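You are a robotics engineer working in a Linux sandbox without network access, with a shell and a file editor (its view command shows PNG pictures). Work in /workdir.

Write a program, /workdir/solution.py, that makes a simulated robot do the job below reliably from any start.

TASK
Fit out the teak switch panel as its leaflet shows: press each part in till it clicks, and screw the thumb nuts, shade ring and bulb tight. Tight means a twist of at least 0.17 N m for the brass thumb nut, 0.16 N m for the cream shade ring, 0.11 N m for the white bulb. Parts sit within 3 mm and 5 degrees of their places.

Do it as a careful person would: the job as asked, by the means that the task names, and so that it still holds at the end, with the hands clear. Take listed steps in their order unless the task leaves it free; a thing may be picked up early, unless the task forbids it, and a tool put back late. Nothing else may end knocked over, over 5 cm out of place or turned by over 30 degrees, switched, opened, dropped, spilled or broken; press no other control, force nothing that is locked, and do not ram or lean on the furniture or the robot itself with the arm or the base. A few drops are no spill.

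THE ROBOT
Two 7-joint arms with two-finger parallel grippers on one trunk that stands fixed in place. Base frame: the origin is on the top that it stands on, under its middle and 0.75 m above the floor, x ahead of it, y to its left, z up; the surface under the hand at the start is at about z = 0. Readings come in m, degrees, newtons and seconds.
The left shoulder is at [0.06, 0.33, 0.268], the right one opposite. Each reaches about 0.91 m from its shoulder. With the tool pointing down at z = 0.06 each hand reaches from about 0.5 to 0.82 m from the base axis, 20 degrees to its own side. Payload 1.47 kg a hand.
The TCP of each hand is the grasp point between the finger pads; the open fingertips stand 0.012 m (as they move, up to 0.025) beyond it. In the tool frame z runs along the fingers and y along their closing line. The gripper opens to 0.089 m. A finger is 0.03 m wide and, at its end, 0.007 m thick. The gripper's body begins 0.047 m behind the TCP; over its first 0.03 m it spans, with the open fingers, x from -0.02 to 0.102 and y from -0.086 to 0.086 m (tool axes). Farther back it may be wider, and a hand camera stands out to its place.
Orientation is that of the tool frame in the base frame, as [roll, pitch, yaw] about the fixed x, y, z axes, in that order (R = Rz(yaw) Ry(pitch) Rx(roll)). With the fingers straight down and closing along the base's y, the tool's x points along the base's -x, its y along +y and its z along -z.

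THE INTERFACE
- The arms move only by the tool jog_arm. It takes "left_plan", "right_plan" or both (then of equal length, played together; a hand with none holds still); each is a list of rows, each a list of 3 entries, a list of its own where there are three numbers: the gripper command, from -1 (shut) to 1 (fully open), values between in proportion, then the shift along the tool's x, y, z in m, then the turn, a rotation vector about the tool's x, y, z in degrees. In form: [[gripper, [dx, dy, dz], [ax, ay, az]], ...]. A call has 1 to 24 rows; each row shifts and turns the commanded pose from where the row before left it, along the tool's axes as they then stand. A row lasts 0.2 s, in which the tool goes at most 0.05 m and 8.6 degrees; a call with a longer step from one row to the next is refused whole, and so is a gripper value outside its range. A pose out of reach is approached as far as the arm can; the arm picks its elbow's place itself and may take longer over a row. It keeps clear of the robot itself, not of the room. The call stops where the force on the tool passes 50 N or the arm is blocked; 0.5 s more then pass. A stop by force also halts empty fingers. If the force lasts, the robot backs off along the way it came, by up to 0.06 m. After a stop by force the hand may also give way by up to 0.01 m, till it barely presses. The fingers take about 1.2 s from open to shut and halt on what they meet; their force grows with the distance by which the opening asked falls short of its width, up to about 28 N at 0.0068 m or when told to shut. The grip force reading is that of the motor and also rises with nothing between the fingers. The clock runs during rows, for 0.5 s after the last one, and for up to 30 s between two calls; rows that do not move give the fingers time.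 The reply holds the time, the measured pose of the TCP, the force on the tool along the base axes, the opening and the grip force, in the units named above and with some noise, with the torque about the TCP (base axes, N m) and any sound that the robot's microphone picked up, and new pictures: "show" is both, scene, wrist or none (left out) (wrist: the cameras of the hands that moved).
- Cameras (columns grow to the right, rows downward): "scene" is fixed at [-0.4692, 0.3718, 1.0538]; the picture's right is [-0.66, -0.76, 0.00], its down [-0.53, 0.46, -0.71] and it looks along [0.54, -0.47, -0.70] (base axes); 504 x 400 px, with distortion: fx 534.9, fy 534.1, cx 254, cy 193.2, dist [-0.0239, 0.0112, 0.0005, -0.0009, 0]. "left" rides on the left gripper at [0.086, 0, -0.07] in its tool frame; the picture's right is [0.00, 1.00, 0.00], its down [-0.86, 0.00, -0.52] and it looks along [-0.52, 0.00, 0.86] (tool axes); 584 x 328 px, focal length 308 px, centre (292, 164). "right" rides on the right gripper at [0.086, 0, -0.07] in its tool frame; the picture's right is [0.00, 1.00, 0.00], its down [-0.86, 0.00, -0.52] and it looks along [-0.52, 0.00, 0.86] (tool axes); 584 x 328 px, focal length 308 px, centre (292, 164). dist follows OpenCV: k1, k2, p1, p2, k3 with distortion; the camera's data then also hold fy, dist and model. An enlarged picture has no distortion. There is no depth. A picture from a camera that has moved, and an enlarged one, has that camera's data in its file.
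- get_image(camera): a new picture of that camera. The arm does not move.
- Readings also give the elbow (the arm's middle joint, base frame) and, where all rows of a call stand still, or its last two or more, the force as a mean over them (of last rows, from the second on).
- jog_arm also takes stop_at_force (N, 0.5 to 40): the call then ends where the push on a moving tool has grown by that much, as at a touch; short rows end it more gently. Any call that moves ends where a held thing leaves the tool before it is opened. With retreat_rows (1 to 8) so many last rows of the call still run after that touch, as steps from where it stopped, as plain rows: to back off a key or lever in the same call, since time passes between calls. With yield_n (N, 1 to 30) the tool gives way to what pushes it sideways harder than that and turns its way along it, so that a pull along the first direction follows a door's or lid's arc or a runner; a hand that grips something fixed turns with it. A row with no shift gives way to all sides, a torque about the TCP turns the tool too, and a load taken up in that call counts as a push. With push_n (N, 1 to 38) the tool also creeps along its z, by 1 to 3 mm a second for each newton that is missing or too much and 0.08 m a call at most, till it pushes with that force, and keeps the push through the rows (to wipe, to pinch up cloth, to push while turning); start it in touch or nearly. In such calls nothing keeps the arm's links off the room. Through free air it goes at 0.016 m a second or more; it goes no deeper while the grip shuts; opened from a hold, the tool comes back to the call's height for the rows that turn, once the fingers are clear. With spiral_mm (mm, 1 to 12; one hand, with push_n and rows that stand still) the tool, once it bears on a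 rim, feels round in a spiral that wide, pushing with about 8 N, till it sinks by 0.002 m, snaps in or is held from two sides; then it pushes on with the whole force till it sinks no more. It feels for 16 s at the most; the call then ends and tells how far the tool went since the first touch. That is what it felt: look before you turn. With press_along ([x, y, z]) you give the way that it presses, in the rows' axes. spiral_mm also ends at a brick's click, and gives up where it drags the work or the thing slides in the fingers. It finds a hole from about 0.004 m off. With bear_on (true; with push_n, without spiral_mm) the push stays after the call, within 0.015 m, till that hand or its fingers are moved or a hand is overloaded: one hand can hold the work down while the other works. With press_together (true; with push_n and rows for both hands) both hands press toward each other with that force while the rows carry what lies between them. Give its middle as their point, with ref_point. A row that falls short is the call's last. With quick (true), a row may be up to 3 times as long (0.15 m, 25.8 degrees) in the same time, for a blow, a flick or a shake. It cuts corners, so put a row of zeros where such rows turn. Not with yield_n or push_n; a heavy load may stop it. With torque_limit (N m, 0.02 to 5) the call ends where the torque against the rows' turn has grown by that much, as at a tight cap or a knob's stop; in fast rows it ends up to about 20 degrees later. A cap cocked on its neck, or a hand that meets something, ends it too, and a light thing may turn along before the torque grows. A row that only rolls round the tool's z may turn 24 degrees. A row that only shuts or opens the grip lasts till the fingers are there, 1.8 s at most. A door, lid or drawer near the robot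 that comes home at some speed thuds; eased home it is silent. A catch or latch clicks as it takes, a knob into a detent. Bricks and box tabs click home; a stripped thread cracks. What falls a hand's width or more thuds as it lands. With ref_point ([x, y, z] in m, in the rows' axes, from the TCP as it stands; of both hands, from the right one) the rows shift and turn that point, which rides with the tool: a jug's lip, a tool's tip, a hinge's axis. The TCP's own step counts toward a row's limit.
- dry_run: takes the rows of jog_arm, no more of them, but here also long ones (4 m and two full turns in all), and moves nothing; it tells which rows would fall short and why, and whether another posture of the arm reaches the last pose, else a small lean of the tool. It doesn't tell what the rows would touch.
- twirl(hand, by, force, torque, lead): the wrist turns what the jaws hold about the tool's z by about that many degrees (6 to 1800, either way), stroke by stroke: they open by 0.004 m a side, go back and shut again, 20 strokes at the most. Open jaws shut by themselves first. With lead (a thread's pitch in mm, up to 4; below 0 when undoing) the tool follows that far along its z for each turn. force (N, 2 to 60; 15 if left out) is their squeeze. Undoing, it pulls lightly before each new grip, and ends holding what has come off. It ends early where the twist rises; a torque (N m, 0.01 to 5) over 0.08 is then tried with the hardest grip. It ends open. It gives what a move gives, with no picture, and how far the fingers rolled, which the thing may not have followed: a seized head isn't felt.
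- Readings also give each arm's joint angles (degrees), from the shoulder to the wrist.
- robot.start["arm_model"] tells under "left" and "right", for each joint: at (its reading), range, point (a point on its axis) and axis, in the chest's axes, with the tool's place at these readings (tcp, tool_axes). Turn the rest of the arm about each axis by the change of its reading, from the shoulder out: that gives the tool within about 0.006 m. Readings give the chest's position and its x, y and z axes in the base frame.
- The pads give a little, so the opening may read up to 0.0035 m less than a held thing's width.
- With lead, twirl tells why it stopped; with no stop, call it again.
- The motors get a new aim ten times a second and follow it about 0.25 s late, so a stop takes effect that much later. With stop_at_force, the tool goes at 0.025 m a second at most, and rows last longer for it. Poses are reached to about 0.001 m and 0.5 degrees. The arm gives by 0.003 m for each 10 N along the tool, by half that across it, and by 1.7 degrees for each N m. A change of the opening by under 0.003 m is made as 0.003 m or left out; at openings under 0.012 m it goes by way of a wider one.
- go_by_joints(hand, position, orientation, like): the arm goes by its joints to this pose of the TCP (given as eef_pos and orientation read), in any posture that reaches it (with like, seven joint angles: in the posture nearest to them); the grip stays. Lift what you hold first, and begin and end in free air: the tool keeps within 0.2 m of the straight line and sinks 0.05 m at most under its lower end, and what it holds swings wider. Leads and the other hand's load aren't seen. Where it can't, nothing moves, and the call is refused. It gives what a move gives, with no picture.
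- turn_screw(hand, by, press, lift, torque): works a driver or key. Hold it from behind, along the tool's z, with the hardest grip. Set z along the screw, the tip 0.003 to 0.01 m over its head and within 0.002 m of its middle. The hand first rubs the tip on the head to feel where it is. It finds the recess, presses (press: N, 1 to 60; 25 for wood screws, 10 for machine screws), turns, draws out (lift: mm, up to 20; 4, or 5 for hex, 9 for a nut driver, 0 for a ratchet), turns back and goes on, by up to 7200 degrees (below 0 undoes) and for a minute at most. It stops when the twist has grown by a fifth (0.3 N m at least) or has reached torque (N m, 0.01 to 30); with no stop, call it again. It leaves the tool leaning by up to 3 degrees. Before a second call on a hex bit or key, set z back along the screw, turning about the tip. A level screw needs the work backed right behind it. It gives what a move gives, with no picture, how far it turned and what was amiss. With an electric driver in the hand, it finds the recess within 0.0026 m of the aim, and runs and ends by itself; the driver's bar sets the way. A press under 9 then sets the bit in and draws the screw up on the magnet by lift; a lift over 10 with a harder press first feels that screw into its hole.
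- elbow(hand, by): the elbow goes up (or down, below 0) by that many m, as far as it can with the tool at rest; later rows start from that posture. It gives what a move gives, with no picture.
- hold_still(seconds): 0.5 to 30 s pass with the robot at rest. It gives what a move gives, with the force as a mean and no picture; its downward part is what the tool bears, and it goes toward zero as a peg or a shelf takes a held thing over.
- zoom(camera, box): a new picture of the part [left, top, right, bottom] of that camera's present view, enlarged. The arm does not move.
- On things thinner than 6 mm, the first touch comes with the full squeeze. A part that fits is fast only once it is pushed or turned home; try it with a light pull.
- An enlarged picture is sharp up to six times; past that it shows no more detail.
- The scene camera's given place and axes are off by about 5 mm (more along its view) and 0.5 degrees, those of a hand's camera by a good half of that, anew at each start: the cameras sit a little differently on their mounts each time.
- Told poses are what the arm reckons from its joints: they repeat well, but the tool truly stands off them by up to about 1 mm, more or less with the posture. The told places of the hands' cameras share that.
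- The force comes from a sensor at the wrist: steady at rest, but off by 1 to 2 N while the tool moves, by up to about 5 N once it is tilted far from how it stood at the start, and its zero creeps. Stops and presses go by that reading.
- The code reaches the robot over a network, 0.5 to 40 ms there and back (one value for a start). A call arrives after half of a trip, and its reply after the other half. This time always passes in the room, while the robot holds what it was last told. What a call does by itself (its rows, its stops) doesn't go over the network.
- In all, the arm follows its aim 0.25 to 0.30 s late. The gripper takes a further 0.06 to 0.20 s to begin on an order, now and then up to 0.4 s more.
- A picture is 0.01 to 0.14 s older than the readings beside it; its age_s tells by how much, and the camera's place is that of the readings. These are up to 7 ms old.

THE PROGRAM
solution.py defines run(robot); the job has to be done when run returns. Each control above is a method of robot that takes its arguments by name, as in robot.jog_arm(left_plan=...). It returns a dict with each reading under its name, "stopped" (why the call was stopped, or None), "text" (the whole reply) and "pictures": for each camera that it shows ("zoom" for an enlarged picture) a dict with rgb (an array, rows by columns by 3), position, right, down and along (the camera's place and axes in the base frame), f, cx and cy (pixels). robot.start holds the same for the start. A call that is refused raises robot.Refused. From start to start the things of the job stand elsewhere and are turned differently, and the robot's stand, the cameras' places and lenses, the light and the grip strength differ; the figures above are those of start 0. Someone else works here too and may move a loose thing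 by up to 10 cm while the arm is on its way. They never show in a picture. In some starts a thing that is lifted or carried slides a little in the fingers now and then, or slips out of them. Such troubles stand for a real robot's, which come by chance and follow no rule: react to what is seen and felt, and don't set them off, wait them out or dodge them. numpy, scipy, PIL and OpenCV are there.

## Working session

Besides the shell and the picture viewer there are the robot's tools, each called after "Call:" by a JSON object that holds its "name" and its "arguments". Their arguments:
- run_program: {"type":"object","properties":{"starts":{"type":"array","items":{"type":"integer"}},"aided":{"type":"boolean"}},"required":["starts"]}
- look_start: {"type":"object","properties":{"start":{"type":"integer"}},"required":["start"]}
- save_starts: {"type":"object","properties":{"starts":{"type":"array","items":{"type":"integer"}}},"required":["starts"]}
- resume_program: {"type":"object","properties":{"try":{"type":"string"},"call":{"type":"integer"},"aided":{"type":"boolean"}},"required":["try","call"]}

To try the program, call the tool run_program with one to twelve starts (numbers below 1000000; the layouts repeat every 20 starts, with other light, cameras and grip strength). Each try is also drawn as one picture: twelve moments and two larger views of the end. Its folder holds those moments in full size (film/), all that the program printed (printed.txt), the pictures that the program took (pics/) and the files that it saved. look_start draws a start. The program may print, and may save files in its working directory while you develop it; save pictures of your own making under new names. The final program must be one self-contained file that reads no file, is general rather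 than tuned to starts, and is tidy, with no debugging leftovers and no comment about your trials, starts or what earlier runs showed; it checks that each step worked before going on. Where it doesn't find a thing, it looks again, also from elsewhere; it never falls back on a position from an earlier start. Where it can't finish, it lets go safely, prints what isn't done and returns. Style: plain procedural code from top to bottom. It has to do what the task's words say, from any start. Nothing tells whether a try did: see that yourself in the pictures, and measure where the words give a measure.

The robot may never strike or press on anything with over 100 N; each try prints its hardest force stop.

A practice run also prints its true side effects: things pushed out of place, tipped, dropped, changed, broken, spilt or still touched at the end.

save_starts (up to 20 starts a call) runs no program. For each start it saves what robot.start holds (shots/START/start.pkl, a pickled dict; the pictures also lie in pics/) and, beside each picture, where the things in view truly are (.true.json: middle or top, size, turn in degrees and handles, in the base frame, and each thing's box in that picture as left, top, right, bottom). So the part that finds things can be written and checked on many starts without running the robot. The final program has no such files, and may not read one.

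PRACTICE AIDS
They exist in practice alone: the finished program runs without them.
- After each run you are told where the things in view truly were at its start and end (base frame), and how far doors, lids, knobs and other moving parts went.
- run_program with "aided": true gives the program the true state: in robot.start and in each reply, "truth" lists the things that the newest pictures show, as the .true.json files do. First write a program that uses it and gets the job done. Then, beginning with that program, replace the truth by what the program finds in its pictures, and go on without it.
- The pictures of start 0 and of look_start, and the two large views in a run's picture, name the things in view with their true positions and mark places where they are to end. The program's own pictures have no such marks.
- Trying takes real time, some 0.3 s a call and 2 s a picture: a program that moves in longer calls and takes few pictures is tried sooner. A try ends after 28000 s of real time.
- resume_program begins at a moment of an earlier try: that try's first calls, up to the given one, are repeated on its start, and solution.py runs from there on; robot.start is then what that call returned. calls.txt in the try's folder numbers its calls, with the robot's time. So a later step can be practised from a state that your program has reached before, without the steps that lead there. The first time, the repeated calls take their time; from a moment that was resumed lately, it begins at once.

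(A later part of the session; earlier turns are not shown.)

```bash
cd /workdir && cat dev/k0.py dev/m0.py dev/x1.py dev/mk.sh dev/sheet.py
```

```text
from g0 import *
SHOULDER={'left':np.array([0.06,0.33,0.268]),'right':np.array([0.06,-0.33,0.268])}
RANGE=np.array([[-175.0, 175.0], [-116.0, 118.0], [-175.0, 175.0], [-3.0, 181.0], [-175.0, 175.0], [-95.0, 178.0], [-175.0, 175.0]])
SENSE={'left':np.array([-1,1,-1,1,-1,1,-1]),'right':np.ones(7)}
UPPER_ARM=np.array([0.0525,0,0.293]);FOREARM=np.array([-0.0775,0,0.3425]);WRIST=np.array([-0.076,0,0.247])
def turns(axis, degrees):
    i, j = {"y": (2, 0), "z": (0, 1)}[axis]
    poses = np.tile(np.eye(4), (len(degrees), 1, 1))
    c, s = np.cos(np.radians(degrees)), np.sin(np.radians(degrees))
    poses[:, i, i], poses[:, i, j], poses[:, j, i], poses[:, j, j] = c, -s, s, c
    return poses
def link_poses(hand, joints):
    q=(np.atleast_2d(joints)*SENSE[hand]).T
    column=shift(*SHOULDER[hand])@turns('z',q[0])
    shoulder=column@turns('y',q[1])
    upper=shoulder@turns('z',q[2])
    elbow=upper@shift(*UPPER_ARM)@turns('y',q[3])
    fore=elbow@shift(*FOREARM)@turns('z',q[4])
    wrist=fore@turns('y',q[5])
    tool=wrist@shift(*WRIST)@turns('z',q[6]+180)
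    return column,shoulder,upper,elbow,fore,wrist,tool
def postures(hand, tool):
    roll=np.arange(-172,173,3.0)
    wrist=tool@turns('z',-roll-180)@shift(*-WRIST)
    line=wrist[:,:3,3]-SHOULDER[hand]; span=np.linalg.norm(line,axis=1); line=line/span[:,None]
    a,b=np.linalg.norm(UPPER_ARM),np.linalg.norm(FOREARM)
    with np.errstate(invalid='ignore',divide='ignore'):
        bend=np.degrees(np.arccos((span**2-a*a-b*b)/(2*a*b))+np.arctan2(UPPER_ARM[0],UPPER_ARM[2])-np.arctan2(FOREARM[0],FOREARM[2]))
        inner=UPPER_ARM+turns('y',bend)[:,:3,:3]@FOREARM
        lean=np.arctan2(inner[:,0],inner[:,2])
        slant=np.radians(bend)-lean
        axis=wrist[:,:3,1]; along=np.sum(axis*line,1); side=axis-along[:,None]*line; size=np.linalg.norm(side,axis=1); side/=size[:,None]
        swing=np.arccos(-along/size/np.tan(slant))
    found=[]
    for way in (1,-1):
        normal=side*np.cos(swing)[:,None]+way*np.cross(line,side)*np.sin(swing)[:,None]
        upper=np.stack([normal,np.cross(line,normal),line],2)@turns('y',-np.degrees(lean))[:,:3,:3]
        rest=(upper@turns('y',bend)[:,:3,:3]).transpose(0,2,1)@wrist[:,:3,:3]
        for flip in (1,-1):
            q=np.degrees([np.arctan2(flip*upper[:,1,2],flip*upper[:,0,2]),flip*np.arccos(np.clip(upper[:,2,2],-1,1)),np.arctan2(flip*upper[:,2,1],-flip*upper[:,2,0]),np.radians(bend),np.arctan2(-rest[:,0,1],rest[:,1,1]),np.arctan2(-rest[:,2,0],rest[:,2,2]),np.radians(roll)]).T
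            found.append(q*SENSE[hand])
    found=np.vstack(found)
    return found[np.all((found>RANGE[:,0]+2)&(found<RANGE[:,1]-2),1)]
def down(x,y,z,cam,tilt=0):
    "tool pointing down, camera on the side with heading cam; tilt>0 leans the fingers away from the camera"
    return shift(x,y,z)@turn('z',cam)@turn('y',tilt)@turn('x',180)
if __name__=='__main__':
    np.set_printoptions(precision=1,suppress=True,linewidth=160)
    for h,q in [('left',[44.8, 4.4, 4.6, 96.5, -0.4, 79.0, -130.6]),('right',[-69.8, -14.8, -1.5, 111.3, -0.4, 83.4, 108.7]),('left',[105.1, -21.2, -30.6, 160.0, 118.4, -33.3, 95.9])]:
        T=link_poses(h,q)[-1][0];print((T[:3,3]*1000),Rotation.from_matrix(T[:3,:3]).as_euler('xyz',degrees=True))
        Q=postures(h,T);print(len(Q),np.abs(link_poses(h,Q)[-1]-T).max(),Q[np.abs(Q-q).sum(1).argmin()])
    for x in (0.212,0.232):
        Q=postures('right',down(x,-0.33,0.07,90))
        L=link_poses('right',Q)
        print(x,len(Q))
        for q,e,w in list(zip(Q,L[3][:,:3,3],L[5][:,:3,3]))[::3]: print(q,e*100,w*100)
# parametric models for measuring
from g0 import *
def side_marks(w,ys,dy,z0,z1):
    out=[]
    for s in (1,-1):
        for y in ys:
            o=np.array([[s*w/2,y-dy/2,z0],[s*w/2,y+dy/2,z0],[s*w/2,y+dy/2,z1],[s*w/2,y-dy/2,z1]])*MM
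            out.append(o if s>0 else o[::-1])
    return out
def board(p):
    H=p['H']
    marks=[oblong(p['sw'],p['sd'],H,0.01,p['s0']+p['pitch']*i,p['sy']) for i in range(7)]
    marks+=[oblong(p['rw'],p['rd'],H,0.01,p['rx'],p['ry'])]
    marks+=[oblong(p['kw'],p['kd'],H,0.01,x,p['ky']) for x in (p['k1'],p['k2'])]
    marks+=[oblong(p['fw'],p['fd'],H,0.01,x,p['fy']) for x in (p['f1'],p['f2'])]
    marks+=[circle(p['hin'],p['htop'],p['hx'],p['hy'])]
    bodies=[block(p['L'],p['W'],0,H,p['cr'])]
    for x in (p['t1'],p['t2']):
        bodies+=[turned([(p['tr'],H),(p['tr'],p['th'])],x,p['ty']),turned([(p['ur'],p['th']),(p['ur'],p['uh'])],x,p['ty'])]
    bodies+=[turned([(p['hr'],H),(p['hr'],p['hh']-p['hb']),(p['hr']-p['hb'],p['hh'])],p['hx'],p['hy']),turned([(p['hn'],p['hh']),(p['hn'],p['htop']-1),(p['hn']-1,p['htop'])],p['hx'],p['hy'])]
    return make_shape(bodies,marks)
PB=dict(L=330,W=160,H=30,cr=4,sw=21,sd=39,s0=-117,pitch=29,sy=-45.5,rw=39,rd=39,rx=134.7,ry=-45.5,kw=46.5,kd=39,k1=-38,k2=26,ky=37.3,fw=23,fd=45,f1=-136,f2=-95.5,fy=37.3,
  hx=114,hy=37.3,hin=14,htop=68,hr=27,hh=42,hb=2,hn=18,t1=-143,t2=83,ty=-45.5,tr=8,th=42,ur=3,uh=66)
def module(p):
    return make_shape([block(p['lw'],p['ld'],0,p['z1'],p['lr'],(p['lb'],0)),block(24,46,p['z1'],p['z2'],p['r'],(p['b0'],p['b1'])),block(p['kw'],p['kd'],p['z2'],44,p['kr'],(0,p['kb']),p['kt'])],side_marks(p['lw'],(p['my'],-p['my']),p['md'],p['m0'],p['m1']))
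PM=dict(lw=20,ld=38,lr=1.5,lb=1.5,z1=18,z2=30,r=2,b0=1,b1=1,kw=13,kd=24,kr=2,kb=1,kt=1.2,my=10,md=5,m0=6,m1=12)
def bell(p):
    return make_shape([block(p['lw'],p['ld'],0,p['z1'],p['lr'],(p['lb'],0)),block(24,46,p['z1'],p['z2'],p['r'],(p['b0'],p['b1'])),turned([(p['kw']/2,p['z2']),(p['kw']/2-p['kt'],43),(p['kw']/2-p['kt']-0.7,44)])],side_marks(p['lw'],(p['my'],-p['my']),p['md'],p['m0'],p['m1']))
def fuse(p):
    return make_shape([block(p['lw'],p['ld'],0,p['z1'],p['lr'],(p['lb'],0)),block(28,52,p['z1'],p['z2'],p['r'],(p['b0'],p['b1'])),block(p['kw'],p['kd'],p['z2'],44.2,p['kr'],(0,p['kb']),p['kt'])],side_marks(p['lw'],(p['my'],-p['my']),p['md'],p['m0'],p['m1'])+[circle(p['dr'],44.4,0,s*p['dy']) for s in(1,-1)])
PF=dict(lw=22,ld=44,lr=1.5,lb=1.5,z1=18,z2=30,r=4,b0=1.5,b1=1.5,kw=16,kd=42,kr=4,kb=1.5,kt=1,my=14,md=7,m0=4,m1=14,dr=4.5,dy=11)
def socket(p):
    return make_shape([block(p['lw'],p['ld'],0,p['z1'],p['lr'],(p['lb'],0)),block(52,46,p['z1'],30,p['r'])],[circle(p['hr'],30,s*p['hx'],0) for s in(1,-1)]+[circle(p['sr'],30.3,0,s*p['sy']) for s in(1,-1)])
PS=dict(lw=46,ld=38,lr=1.5,lb=1.5,z1=18,r=3,hr=2.7,hx=9.5,sr=2.4,sy=17)
def reg(p):
    return make_shape([block(p['lw'],p['lw'],0,p['z1'],p['lr'],(p['lb'],0)),block(46,46,p['z1'],p['z2'],p['r'],(p['b0'],p['b1'])),turned([(p['sr'],p['z2']),(p['sr'],41),(p['sr']-1,42)])])
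PR=dict(lw=38,lr=1.5,lb=1.5,z1=18,z2=30,r=3,b0=1,b1=1,sr=3)
def nut(p):
    return make_shape([turned([(p['cr'],0),(p['cr'],p['z1'])]),turned([(p['r'],p['z1']),(p['r'],p['h'])])],[circle(p['hr'],p['h'])])
PN=dict(cr=8,z1=5,r=11.6,hr=3.3,h=18)
def ring(p):
    return make_shape([turned([(p['r'],0),(p['r'],p['h'])])],[circle(p['hr'],p['h'])])
PG=dict(r=26.5,hr=18.8,h=16)
PK=dict(r=13.5,hr=9,h=20)
def bulb(p):
    return make_shape([turned([(p['cr']-1.5,0),(p['cr'],2),(p['cr'],p['z1'])]),turned([(p['r1'],p['z1']),(p['r2'],p['z2']),(p['r3'],p['z3'])]+[(p['R']*np.cos(a),p['c']+p['R']*np.sin(a)) for a in np.radians([-20,0,20,40,60,80])])])
PU=dict(cr=13,z1=22,r1=13,z2=33,r2=16,z3=42,r3=19,R=22.5,c=55.5)
def charger(p):
    return make_shape([turned([(p['pr']-.7,0),(p['pr'],1),(p['pr'],p['z1'])],s*p['px']) for s in(1,-1)]+[block(36,22,p['z1'],60,p['r'],(p['b'],p['b']))])
PC=dict(pr=2.2,px=9.5,z1=16,r=3,b=1.5)
def night(p):
    return make_shape([turned([(p['pr']-.7,0),(p['pr'],1),(p['pr'],p['z1'])],s*p['px']) for s in(1,-1)]+[block(36,26,p['z1'],p['z2'],p['r'],(p['b'],p['b1'])),turned([(p['R0'],p['z2'])]+[(p['R']*np.cos(a),p['c']+(62-p['c'])*np.sin(a)) for a in np.radians([0,25,50,75])])])
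PL=dict(pr=2.2,px=9.5,z1=16,z2=36,r=5,b=1.5,b1=2,R0=12,R=12,c=50)
def strip(p):
    return make_shape([block(250,54,0,10,p['r'])],[oblong(p['w'],p['d'],10,.01,p['pitch']*(i-3)) for i in range(7)]+[circle(p['hr'],10,s*p['hx']) for s in (1,-1)])
PT=dict(r=4,w=17,d=29,pitch=29.25,hr=3.5,hx=113.4)
def rack(p):
    return make_shape([block(p['L'],p['W'],0,p['H'],3)],[circle(p['R'],p['H'],p['X'])]+[circle(p['r'],p['H'],p[k]+s*9.5) for k in('a','b') for s in(1,-1)])
PA=dict(L=170,W=56,H=22,R=13.7,X=58,r=3,a=2,b=-60)
np.set_printoptions(precision=4,suppress=True,linewidth=160)
import pickle
S={'g':{'left':1,'right':1}}
def tool(h):
    r=S['r'];T=shift(*r[h+'_eef_pos']);T[:3,:3]=Rotation.from_euler('xyz',r[h+'_orientation'],degrees=True).as_matrix();return T
def brief(h,tag=''):
    r=S['r']
    extra=[l for l in r['text'].split('\n') if not l.startswith(('left_','right_','chest','clock')) and 'joints allow' not in l]
    print(tag,'t',r['clock'],h[0],np.round(np.array(r[h+'_eef_pos'])*1000,1),r[h+'_orientation'],'F',r[h+'_wrist_force'],'T',r[h+'_wrist_torque'],'gap',r[h+'_finger_gap'],r[h+'_grasp_force'],'q',np.round(r[h+'_joint angles']).astype(int),'STOP' if r['stopped'] else '',extra)
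def rows_to(h,T,g,step=0.04,turn=8):
    s=pose_step(inverse(tool(h))@T)
    n=int(max(1,np.ceil(np.linalg.norm(s[:3])/step),np.ceil(np.degrees(np.linalg.norm(s[3:]))/turn)))
    return [[g,(Rotation.from_rotvec(-s[3:]*i/n).apply(s[:3])/n).tolist(),(np.degrees(s[3:])/n).tolist()] for i in range(n)]
def jog(h,rows,tag='jog',**kw):
    S['r']=S['robot'].jog_arm(**{h+'_plan':rows},**kw); S['g'][h]=rows[-1][0]; brief(h,tag); return S['r']
def Z(g,n): return [[g,[0,0,0],[0,0,0]]]*n
def move(h,T,g=None,step=0.04,rest=1,tag='move',**kw):
    g=S['g'][h] if g is None else g
    return jog(h,rows_to(h,T,g,step)+Z(g,rest),tag,**kw)
def still(h,g=None,n=2,tag='still',**kw): return jog(h,Z(S['g'][h] if g is None else g,n),tag,**kw)
def G(w): return float(np.clip(w/0.0887*2-1,-1,1))
def best_posture(h,T,flip=None):
    Q=postures(h,T);q=np.array(S['r'][h+'_joint angles'])
    if flip is not None: Q=Q[(np.abs(Q[:,4])>100)==flip]
    c=np.abs(Q[:,2])/60+np.maximum(np.abs(Q)-140,0).sum(1)/20+(np.abs(Q[:,4])>100)*1+np.abs(Q-q).sum(1)/2000
    return Q[c.argmin()]
def joints(h,T,flip=None):
    like=best_posture(h,T,flip)
    try:
        S['r']=S['robot'].go_by_joints(hand=h,position=T[:3,3].tolist(),orientation=Rotation.from_matrix(T[:3,:3]).as_euler('xyz',degrees=True).tolist(),like=like.tolist())
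        brief(h,'joints like %s'%like.round().astype(int)); return True
    except S['robot'].Refused as e:
        print('refused',T[:3,3],like,e); return False
SHOTS=[]
def shot(h,tag,box=None):
    robot=S['robot']
    a=robot.get_image(camera=h) if box is None else robot.zoom(camera=h,box=[float(v) for v in box])
    p=dict(a['pictures'][h if box is None else 'zoom'])
    p.update(tag=tag,hand=h,truth=a.get('truth'),reading={k:v for k,v in S['r'].items() if k not in('pictures','text','truth','arm_model')})
    SHOTS.append(p); return p
def dump(): pickle.dump(SHOTS,open('shots.pkl','wb'))
def begin(robot):
    S['robot']=robot;S['r']=robot.start
def settle(h,T,n=3):
    for i in range(n):
        if apart(tool(h),T)[0]<0.0003: break
        move(h,T,tag='  settle')
def tip(gap): return 0.012+np.sqrt(0.055**2-(0.0355-(0.0887-gap)/2)**2)-0.042
def truth(name):
    return [(t['centre'],t['yaw'],t['tilt']) for t in S['r']['truth'] if name in t['name']]
#!/bin/bash
cd /workdir/dev
( cat g0.py; sed -n '2,/^if __name__/p' k0.py | grep -v '^if __name__'; cat x1.py $1 ) > ../solution.py
import sys,pickle,numpy as np,cv2
def sheet(ims,cols,out,scale=1):
    h=max(i.shape[0] for i in ims);w=max(i.shape[1] for i in ims)
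    rows=(len(ims)+cols-1)//cols
    S=np.zeros((rows*h,cols*w,3),np.uint8)
    for k,i in enumerate(ims): S[k//cols*h:k//cols*h+i.shape[0],k%cols*w:k%cols*w+i.shape[1]]=i
    if scale!=1: S=cv2.resize(S,None,fx=scale,fy=scale,interpolation=cv2.INTER_AREA if scale<1 else cv2.INTER_CUBIC)
    cv2.imwrite(out,S[:,:,::-1])
if __name__=='__main__':
    P=pickle.load(open(sys.argv[1]+'/shots.pkl','rb'))
    sel=eval(sys.argv[2]) if len(sys.argv)>2 else range(len(P))
    ims=[]
    for k in sel:
        i=np.ascontiguousarray(P[k]['rgb']).copy(); cv2.putText(i,f"{k} {P[k]['tag']}",(4,14),0,0.5,(0,255,255),1); ims.append(i)
    sheet(ims,int(sys.argv[3]) if len(sys.argv)>3 else 3,'/workdir/tmp/sheet.png',float(sys.argv[4]) if len(sys.argv)>4 else 1)
    print(len(P))
```

View /workdir/tmp/sheet.png

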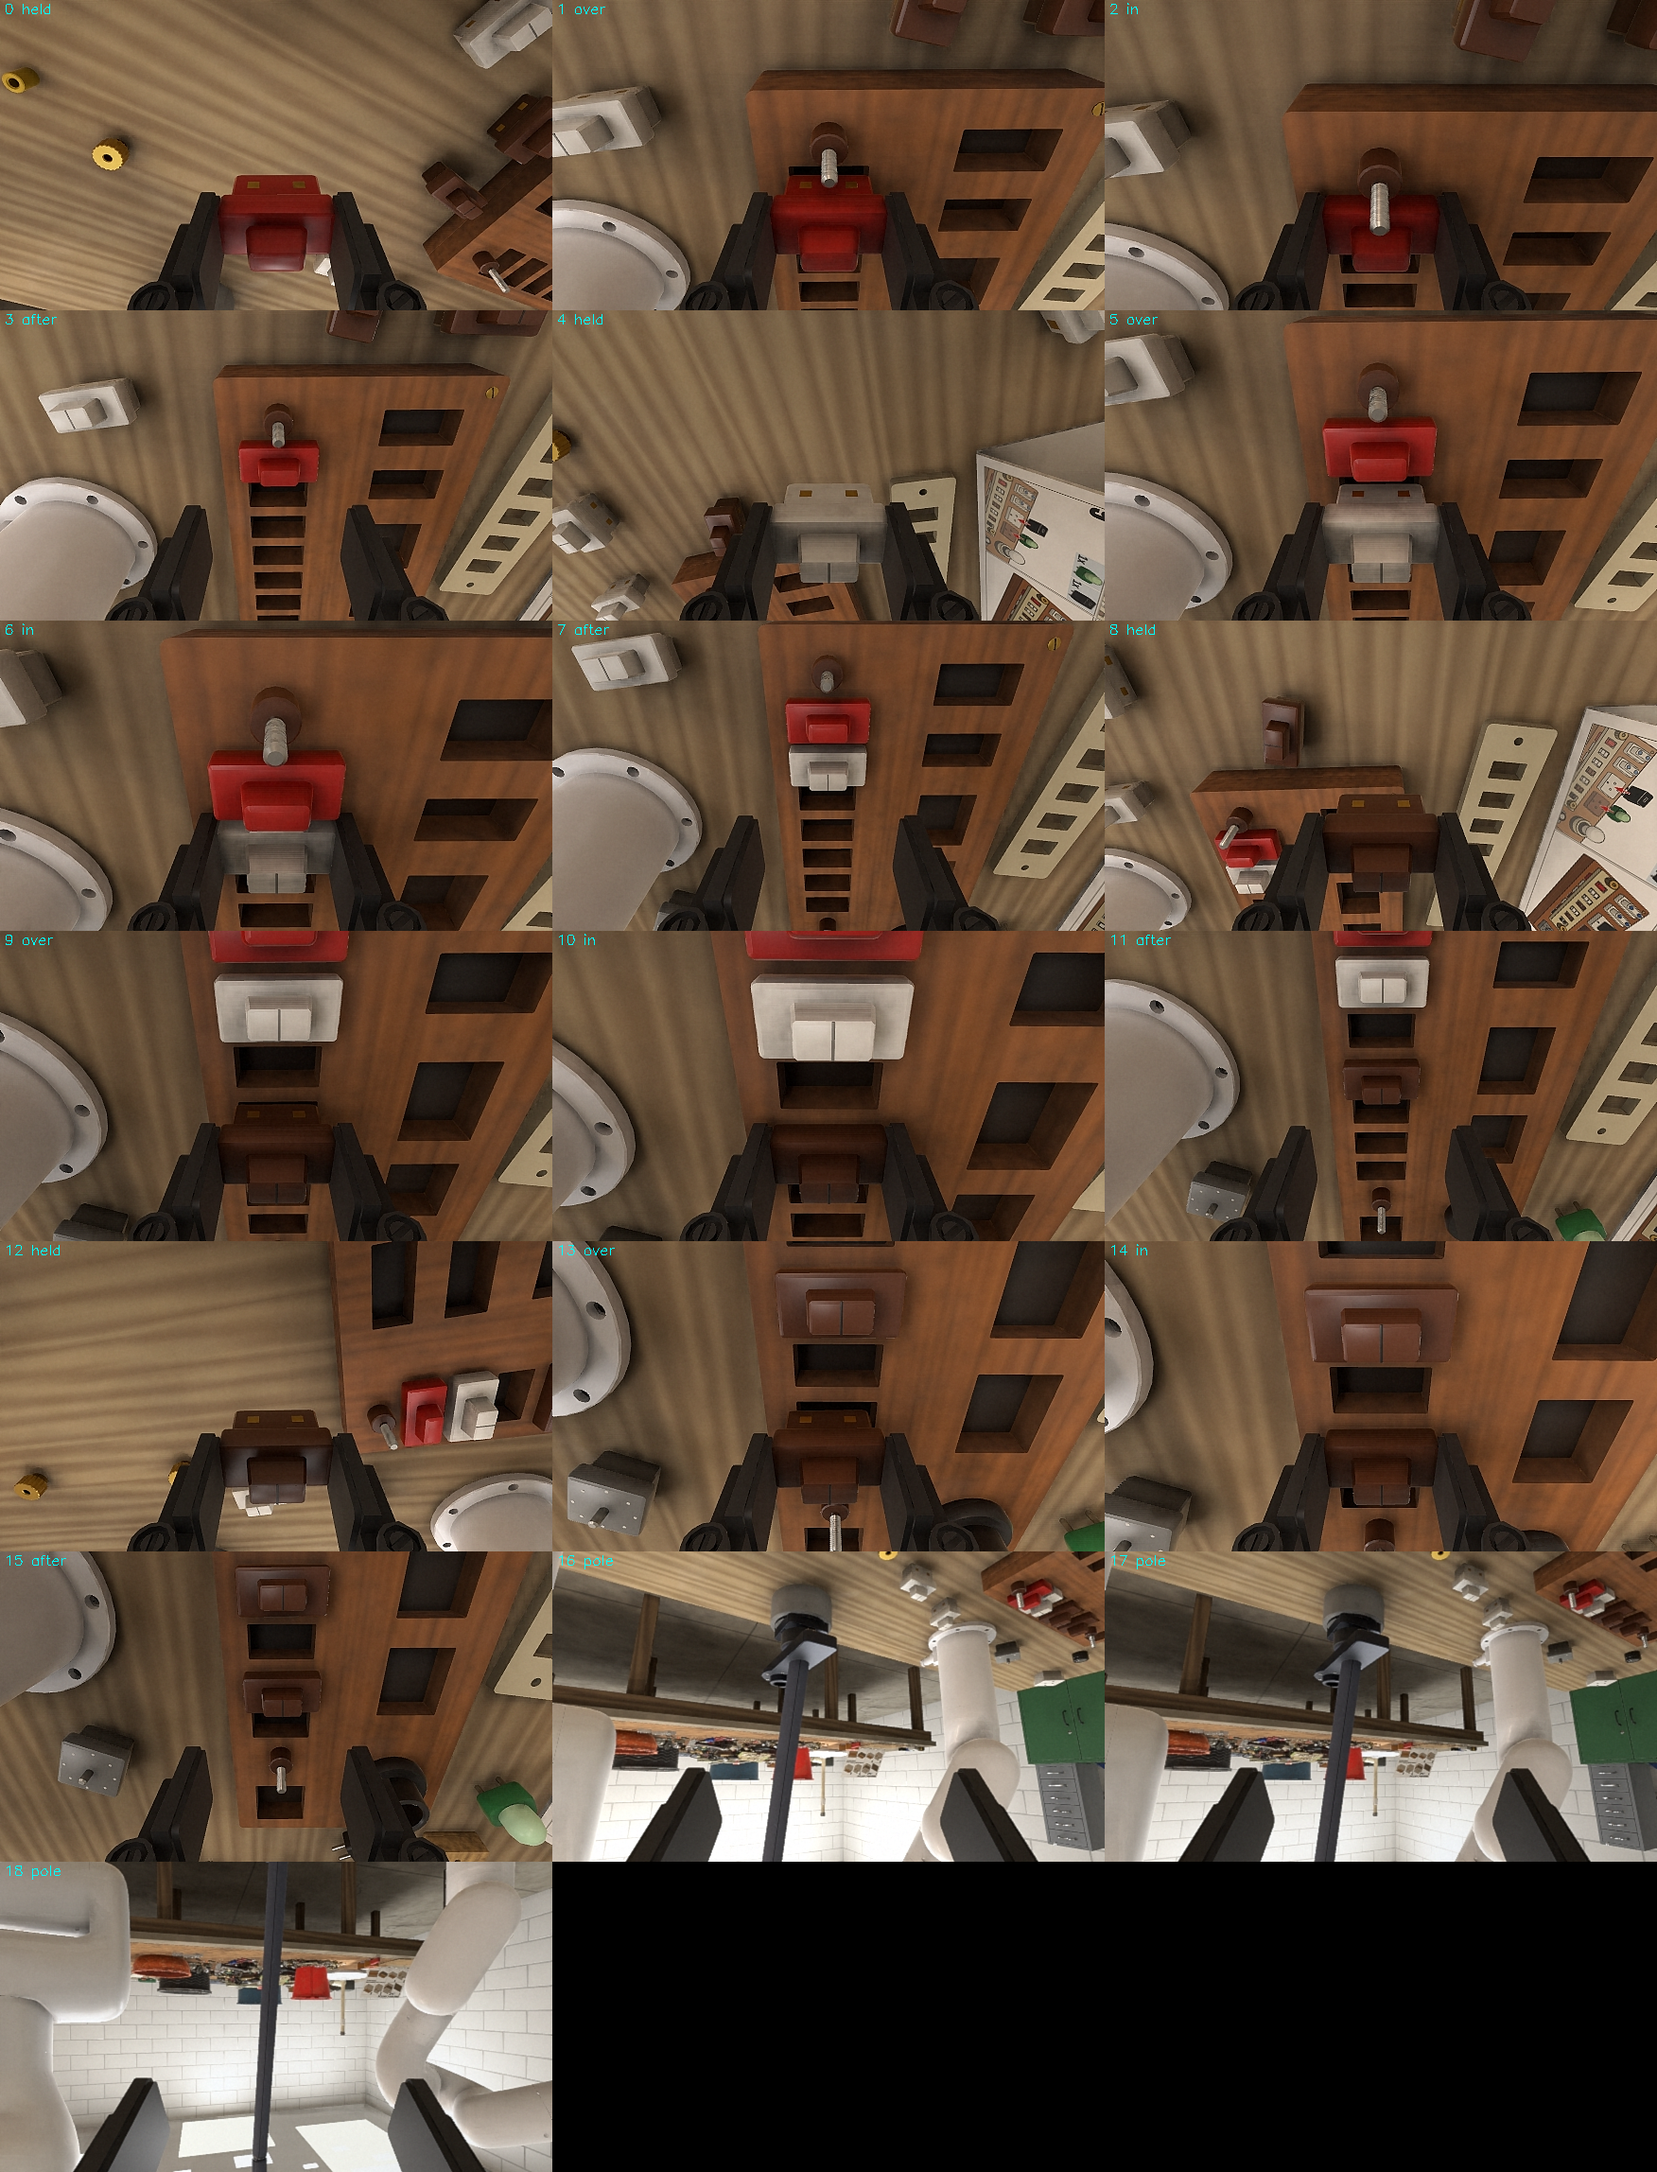

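```bash
cd /workdir && cat dev/e4.py dev/meas.py tmp/truth.py; ls shots/0 shots/0/pics runs/003_start0 runs/003_start0/pics runs/004_start0/pics runs/006_start0 tmp; python3 -c "
import json;print(json.dumps(json.load(open('shots/0/pics/000_left.true.json')))[:1500])"
```

```text
def run(robot):
    begin(robot)
    B=shift(0.275,-0.35,0)@turn('z',-90)
    joints('left',down(0.3,0.3,0.25,90))
    h='right'
    for (x,y,yaw),slot,off in [((0.264,0.019,26),0,(0,0)),((0.382,-0.08,74),1,(0.0015,0)),((0.34,-0.154,-92),3,(0,0.003)),((0.271,-0.145,-11),5,(-0.0025,-0.002))]:
        print('=========',slot,off)
        z=0.0205+tip(0.046)
        if abs(yaw)>91: yaw+=180
        P=down(x,y,z,yaw)
        still(h,G(0.06),1)
        joints(h,shift(0,0,0.1)@P); move(h,shift(0,0,0.03)@P); move(h,P,step=0.01);settle(h,P)
        still(h,-1,1,'close'); still(h,-1,2); grasp=tool(h)
        move(h,shift(0,0,0.1)@P); shot(h,'held')
        X=carried(B,[-0.1175+slot*0.02925,-0.045,0.014])+[off[0],off[1],0]
        Q=down(X[0],X[1],X[2]+z,90)
        joints(h,shift(0,0,0.07)@Q); move(h,shift(0,0,0.024)@Q,step=0.02); settle(h,shift(0,0,0.024)@Q); shot(h,'over')
        print('seat z',Q[2,3])
        move(h,shift(0,0,-0.002)@Q,step=0.002,rest=0,stop_at_force=6,tag='down')
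        if tool(h)[2,3]>Q[2,3]+0.012:
            still(h,-1,10,'spiral',push_n=20,spiral_mm=5)
        else:
            still(h,-1,5,'push',push_n=12); still(h,-1,5,'push',push_n=20)
        still(h,-1,3,'rest'); shot(h,'in')
        still(h,G(0.056),1,'open'); move(h,shift(0,0,0.07)@Q); shot(h,'after'); print(truth('module')[:7])
    joints(h,down(0.3,-0.55,0.25,0))
    for T in [down(0.3,0.12,0.3,30,45),down(0.1,0.22,0.3,90,50),down(0.35,0.1,0.45,15,60)]:
        joints('left',T);still('left');shot('left','pole')
    dump()
import pickle,sys
from m0 import *
from scipy.spatial import cKDTree
from sheet import sheet
np.set_printoptions(precision=3,suppress=True,linewidth=160)
def overlay(view,items,others=(),scale=1,color=(0,255,0)):
    im=cv2.resize(np.ascontiguousarray(view['rgb']),None,fx=scale,fy=scale,interpolation=cv2.INTER_CUBIC)
    for sh,pose in items:
        pts,d=seen_edges(sh,pose,view,others,spacing=3/scale)
        for u,v in (pixels_of(view,carried(pose,pts))+0.5)*scale-0.5: im[int(round(v)),int(round(u))]=color
    return im
def tool_of(p):
    r=p['reading'];h=p['hand'];T=shift(*r[h+'_eef_pos']);T[:3,:3]=Rotation.from_euler('xyz',r[h+'_orientation'],degrees=True).as_matrix();return T
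def finger_blocks(gap=88.7):
    b=[]
    for s in (1,-1):
        b.append(np.array([[x,s*y,z] for x in(-17,17) for y,z in[(gap/2-1,14),(gap/2+9,14),(gap/2-1,-50),(gap/2+20,-50)]])*MM)
    sh=make_shape(b);sh['halo']=0.001;return sh
FING=finger_blocks()
def measure(build,p,free,obs,rounds=(3,2,1.5,1,1),pose_free=None,verbose=True):
    """obs: list of dict(view,pose,others,group). each view gets own small camera shift; each group own planar pose"""
    p=dict(p)
    for reach in rounds:
        sh=build(p)
        for o in obs:
            o['pose'],o['share'],n=fit_shape(sh,o['pose'],o['view'],o['spread'],o['others'],reaches=(reach*1.5,reach,reach))
        shs=[]
        for k in free:
            q=dict(p);q[k]+=0.1;shs.append(build(q))
        A=[];b=[];W=[];nf=len(free)
        for i,o in enumerate(obs):
            v,pose=o['view'],o['pose']
            pts,d=seen_edges(sh,pose,v,o['others'],3.0)
            if len(pts)<5: continue
            px,ac=edge_pixels(v,pose,pts,d); off,cl=nearest_edges(v,px,ac,reach)
            J=np.zeros((len(pts),nf+6*len(obs)))
            for j,s2 in enumerate(shs):
                p2,d2=seen_edges(s2,pose,v,(),0.7); x2,a2=edge_pixels(v,pose,p2,d2)
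                dist,ii=cKDTree(np.c_[p2*1000,np.abs(d2)*2]).query(np.c_[pts*1000,np.abs(d)*2])
                J[:,j]=np.where(dist<0.8,np.sum((x2[ii]-px)*a2[ii],1)*np.sign(np.sum(a2[ii]*ac,1))/0.1,0)
            lim=v['f']/np.linalg.norm(v['camera'][:3,3]-pose[:3,3])*MM*2
            J[np.abs(J)>lim]=0
            c=shift(*carried(pose,sh['middle']))
            for j in range(6):
                e=np.zeros(6);e[j]=1e-3*o['spread'][j]*(MM if j<3 else np.pi/180)
                J[:,nf+6*i+j]=np.sum((pixels_of(v,carried(c@step_pose(e)@inverse(c)@pose,pts))-px)*ac,1)/1e-3
            A.append(J);b.append(off);W.append(cl)
        A=np.vstack(A);b=np.concatenate(b);W=np.concatenate(W);x=np.zeros(A.shape[1])
        for _ in range(4):
            w=W/(1+((b-A@x)/(0.7*reach))**2)**2
            x=np.linalg.solve(A.T@(A*w[:,None])+np.diag([3.0]*nf+[3.0]*(6*len(obs))),A.T@(w*b))
        for j,k in enumerate(free): p[k]+=x[j]
        if verbose: print('reach',reach,'rms',np.sqrt(np.sum(w*b*b)/w.sum()).round(2),'share',np.round([o['share'] for o in obs],2))
    print({k:round(float(v),2) for k,v in p.items()})
    return p
import json,glob,collections
def things(s):
    out={}
    for c in ['scene','left','right']:
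        for t in json.load(open(f'/workdir/shots/{s}/pics/000_{c}.true.json'))['things']:
            out[(t['name'],tuple(t['centre']))]=t
    return list(out.values())
if __name__=='__main__':
    import pickle
    by=collections.defaultdict(list)
    for s in range(20):
        T=things(s)
        st=pickle.load(open(f'/workdir/shots/{s}/start.pkl','rb'))
        print(s,len(T),st['left_eef_pos'],st['right_eef_pos'],st['arm_model']['left']['point'][0],st['arm_model']['right']['point'][0],st['chest position'])
        for t in T: by[t['name']].append((s,t))
    for n,l in by.items():
        print(n,len(l),l[0][1]['size'],set(k for s,t in l for k in t))
        print('   ',[(s,t['centre'][0],t['centre'][1],t['yaw'],t['tilt']) for s,t in l][:22])
runs/003_start0:
calls.txt
film
film.png
pics
printed.txt
solution.py

runs/003_start0/pics:
000_left.json
000_left.png
000_right.json
000_right.png
000_scene.json
000_scene.png
005_right.json
005_right.png
006_zoom.json
006_zoom.png
007_zoom.json
007_zoom.png
008_zoom.json
008_zoom.png
009_zoom.json
009_zoom.png
010_zoom.json
010_zoom.png
011_zoom.json
011_zoom.png

runs/004_start0/pics:
000_left.json
000_left.png
000_right.json
000_right.png
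000_scene.json
000_scene.png
005_zoom.json
005_zoom.png
006_zoom.json
006_zoom.png
007_zoom.json
007_zoom.png
008_zoom.json
008_zoom.png
009_zoom.json
009_zoom.png
010_zoom.json
010_zoom.png
011_zoom.json
011_zoom.png
012_zoom.json
012_zoom.png
013_zoom.json
013_zoom.png
014_zoom.json
014_zoom.png
015_zoom.json
015_zoom.png
016_zoom.json
016_zoom.png

runs/006_start0:
calls.txt
film
film.png
pics
printed.txt
shots.pkl
solution.py

shots/0:
pics
start.pkl

shots/0/pics:
000_left.json
000_left.png
000_left.true.json
000_right.json
000_right.png
000_right.true.json
000_scene.json
000_scene.png
000_scene.true.json

tmp:
PB.pkl
a.png
b.png
c.png
fix0.pkl
leaf0.png
leaf1.png
leaf2.png
left0.png
left1.png
o1.txt
o2.txt
right0.png
right1.png
scenes0.png
scenes1.png
sheet.png
sheet_red.png
sheet_reg.png
truth.py
{"time_s": 0.0, "things": [{"name": "teak board", "centre": [0.275, -0.35, 0.034], "size": [0.33, 0.16, 0.068], "yaw": -90.0, "tilt": 0, "foot_top_z": [0.0, 0.068], "box": [0, 0, 177, 38]}, {"name": "cream cover strip", "centre": [0.428, -0.274, 0.005], "size": [0.25, 0.054, 0.01], "yaw": -98.0, "tilt": 0, "foot_top_z": [0.0, 0.01], "box": [5, 59, 217, 128]}, {"name": "red indicator module", "centre": [0.264, 0.019, 0.022], "size": [0.024, 0.046, 0.044], "yaw": 26.0, "tilt": 0, "foot_top_z": [0.0, 0.044]}, {"name": "white switch module", "centre": [0.382, -0.08, 0.022], "size": [0.024, 0.046, 0.044], "yaw": 74.0, "tilt": 0, "foot_top_z": [0.0, 0.044], "box": [252, 38, 282, 84]}, {"name": "white switch module", "centre": [0.119, -0.204, 0.022], "size": [0.024, 0.046, 0.044], "yaw": 97.0, "tilt": 0, "foot_top_z": [0.0, 0.044]}, {"name": "brown switch module", "centre": [0.34, -0.154, 0.022], "size": [0.024, 0.046, 0.044], "yaw": -92.0, "tilt": 0, "foot_top_z": [0.0, 0.044],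 "box": [182, 0, 212, 45]}, {"name": "white switch module", "centre": [0.153, -0.106, 0.022], "size": [0.024, 0.046, 0.044], "yaw": 3.0, "tilt": 0, "foot_top_z": [0.0, 0.044]}, {"name": "brown switch module", "centre": [0.271, -0.145, 0.022], "size": [0.024, 0.046, 0.044], "yaw": -11.0, "tilt": 0, "foot_top_z": [0.0, 0.044]}, {"name": "black bell push module", "centre": [0.356, 0.083, 0.022], "size": [0.024, 0.046, 0.044], "yaw": 132.0, "tilt": 0, "foot_top_z": [0.0, 0.044], "box": [391, 13, 434, 61]}, {"name
```

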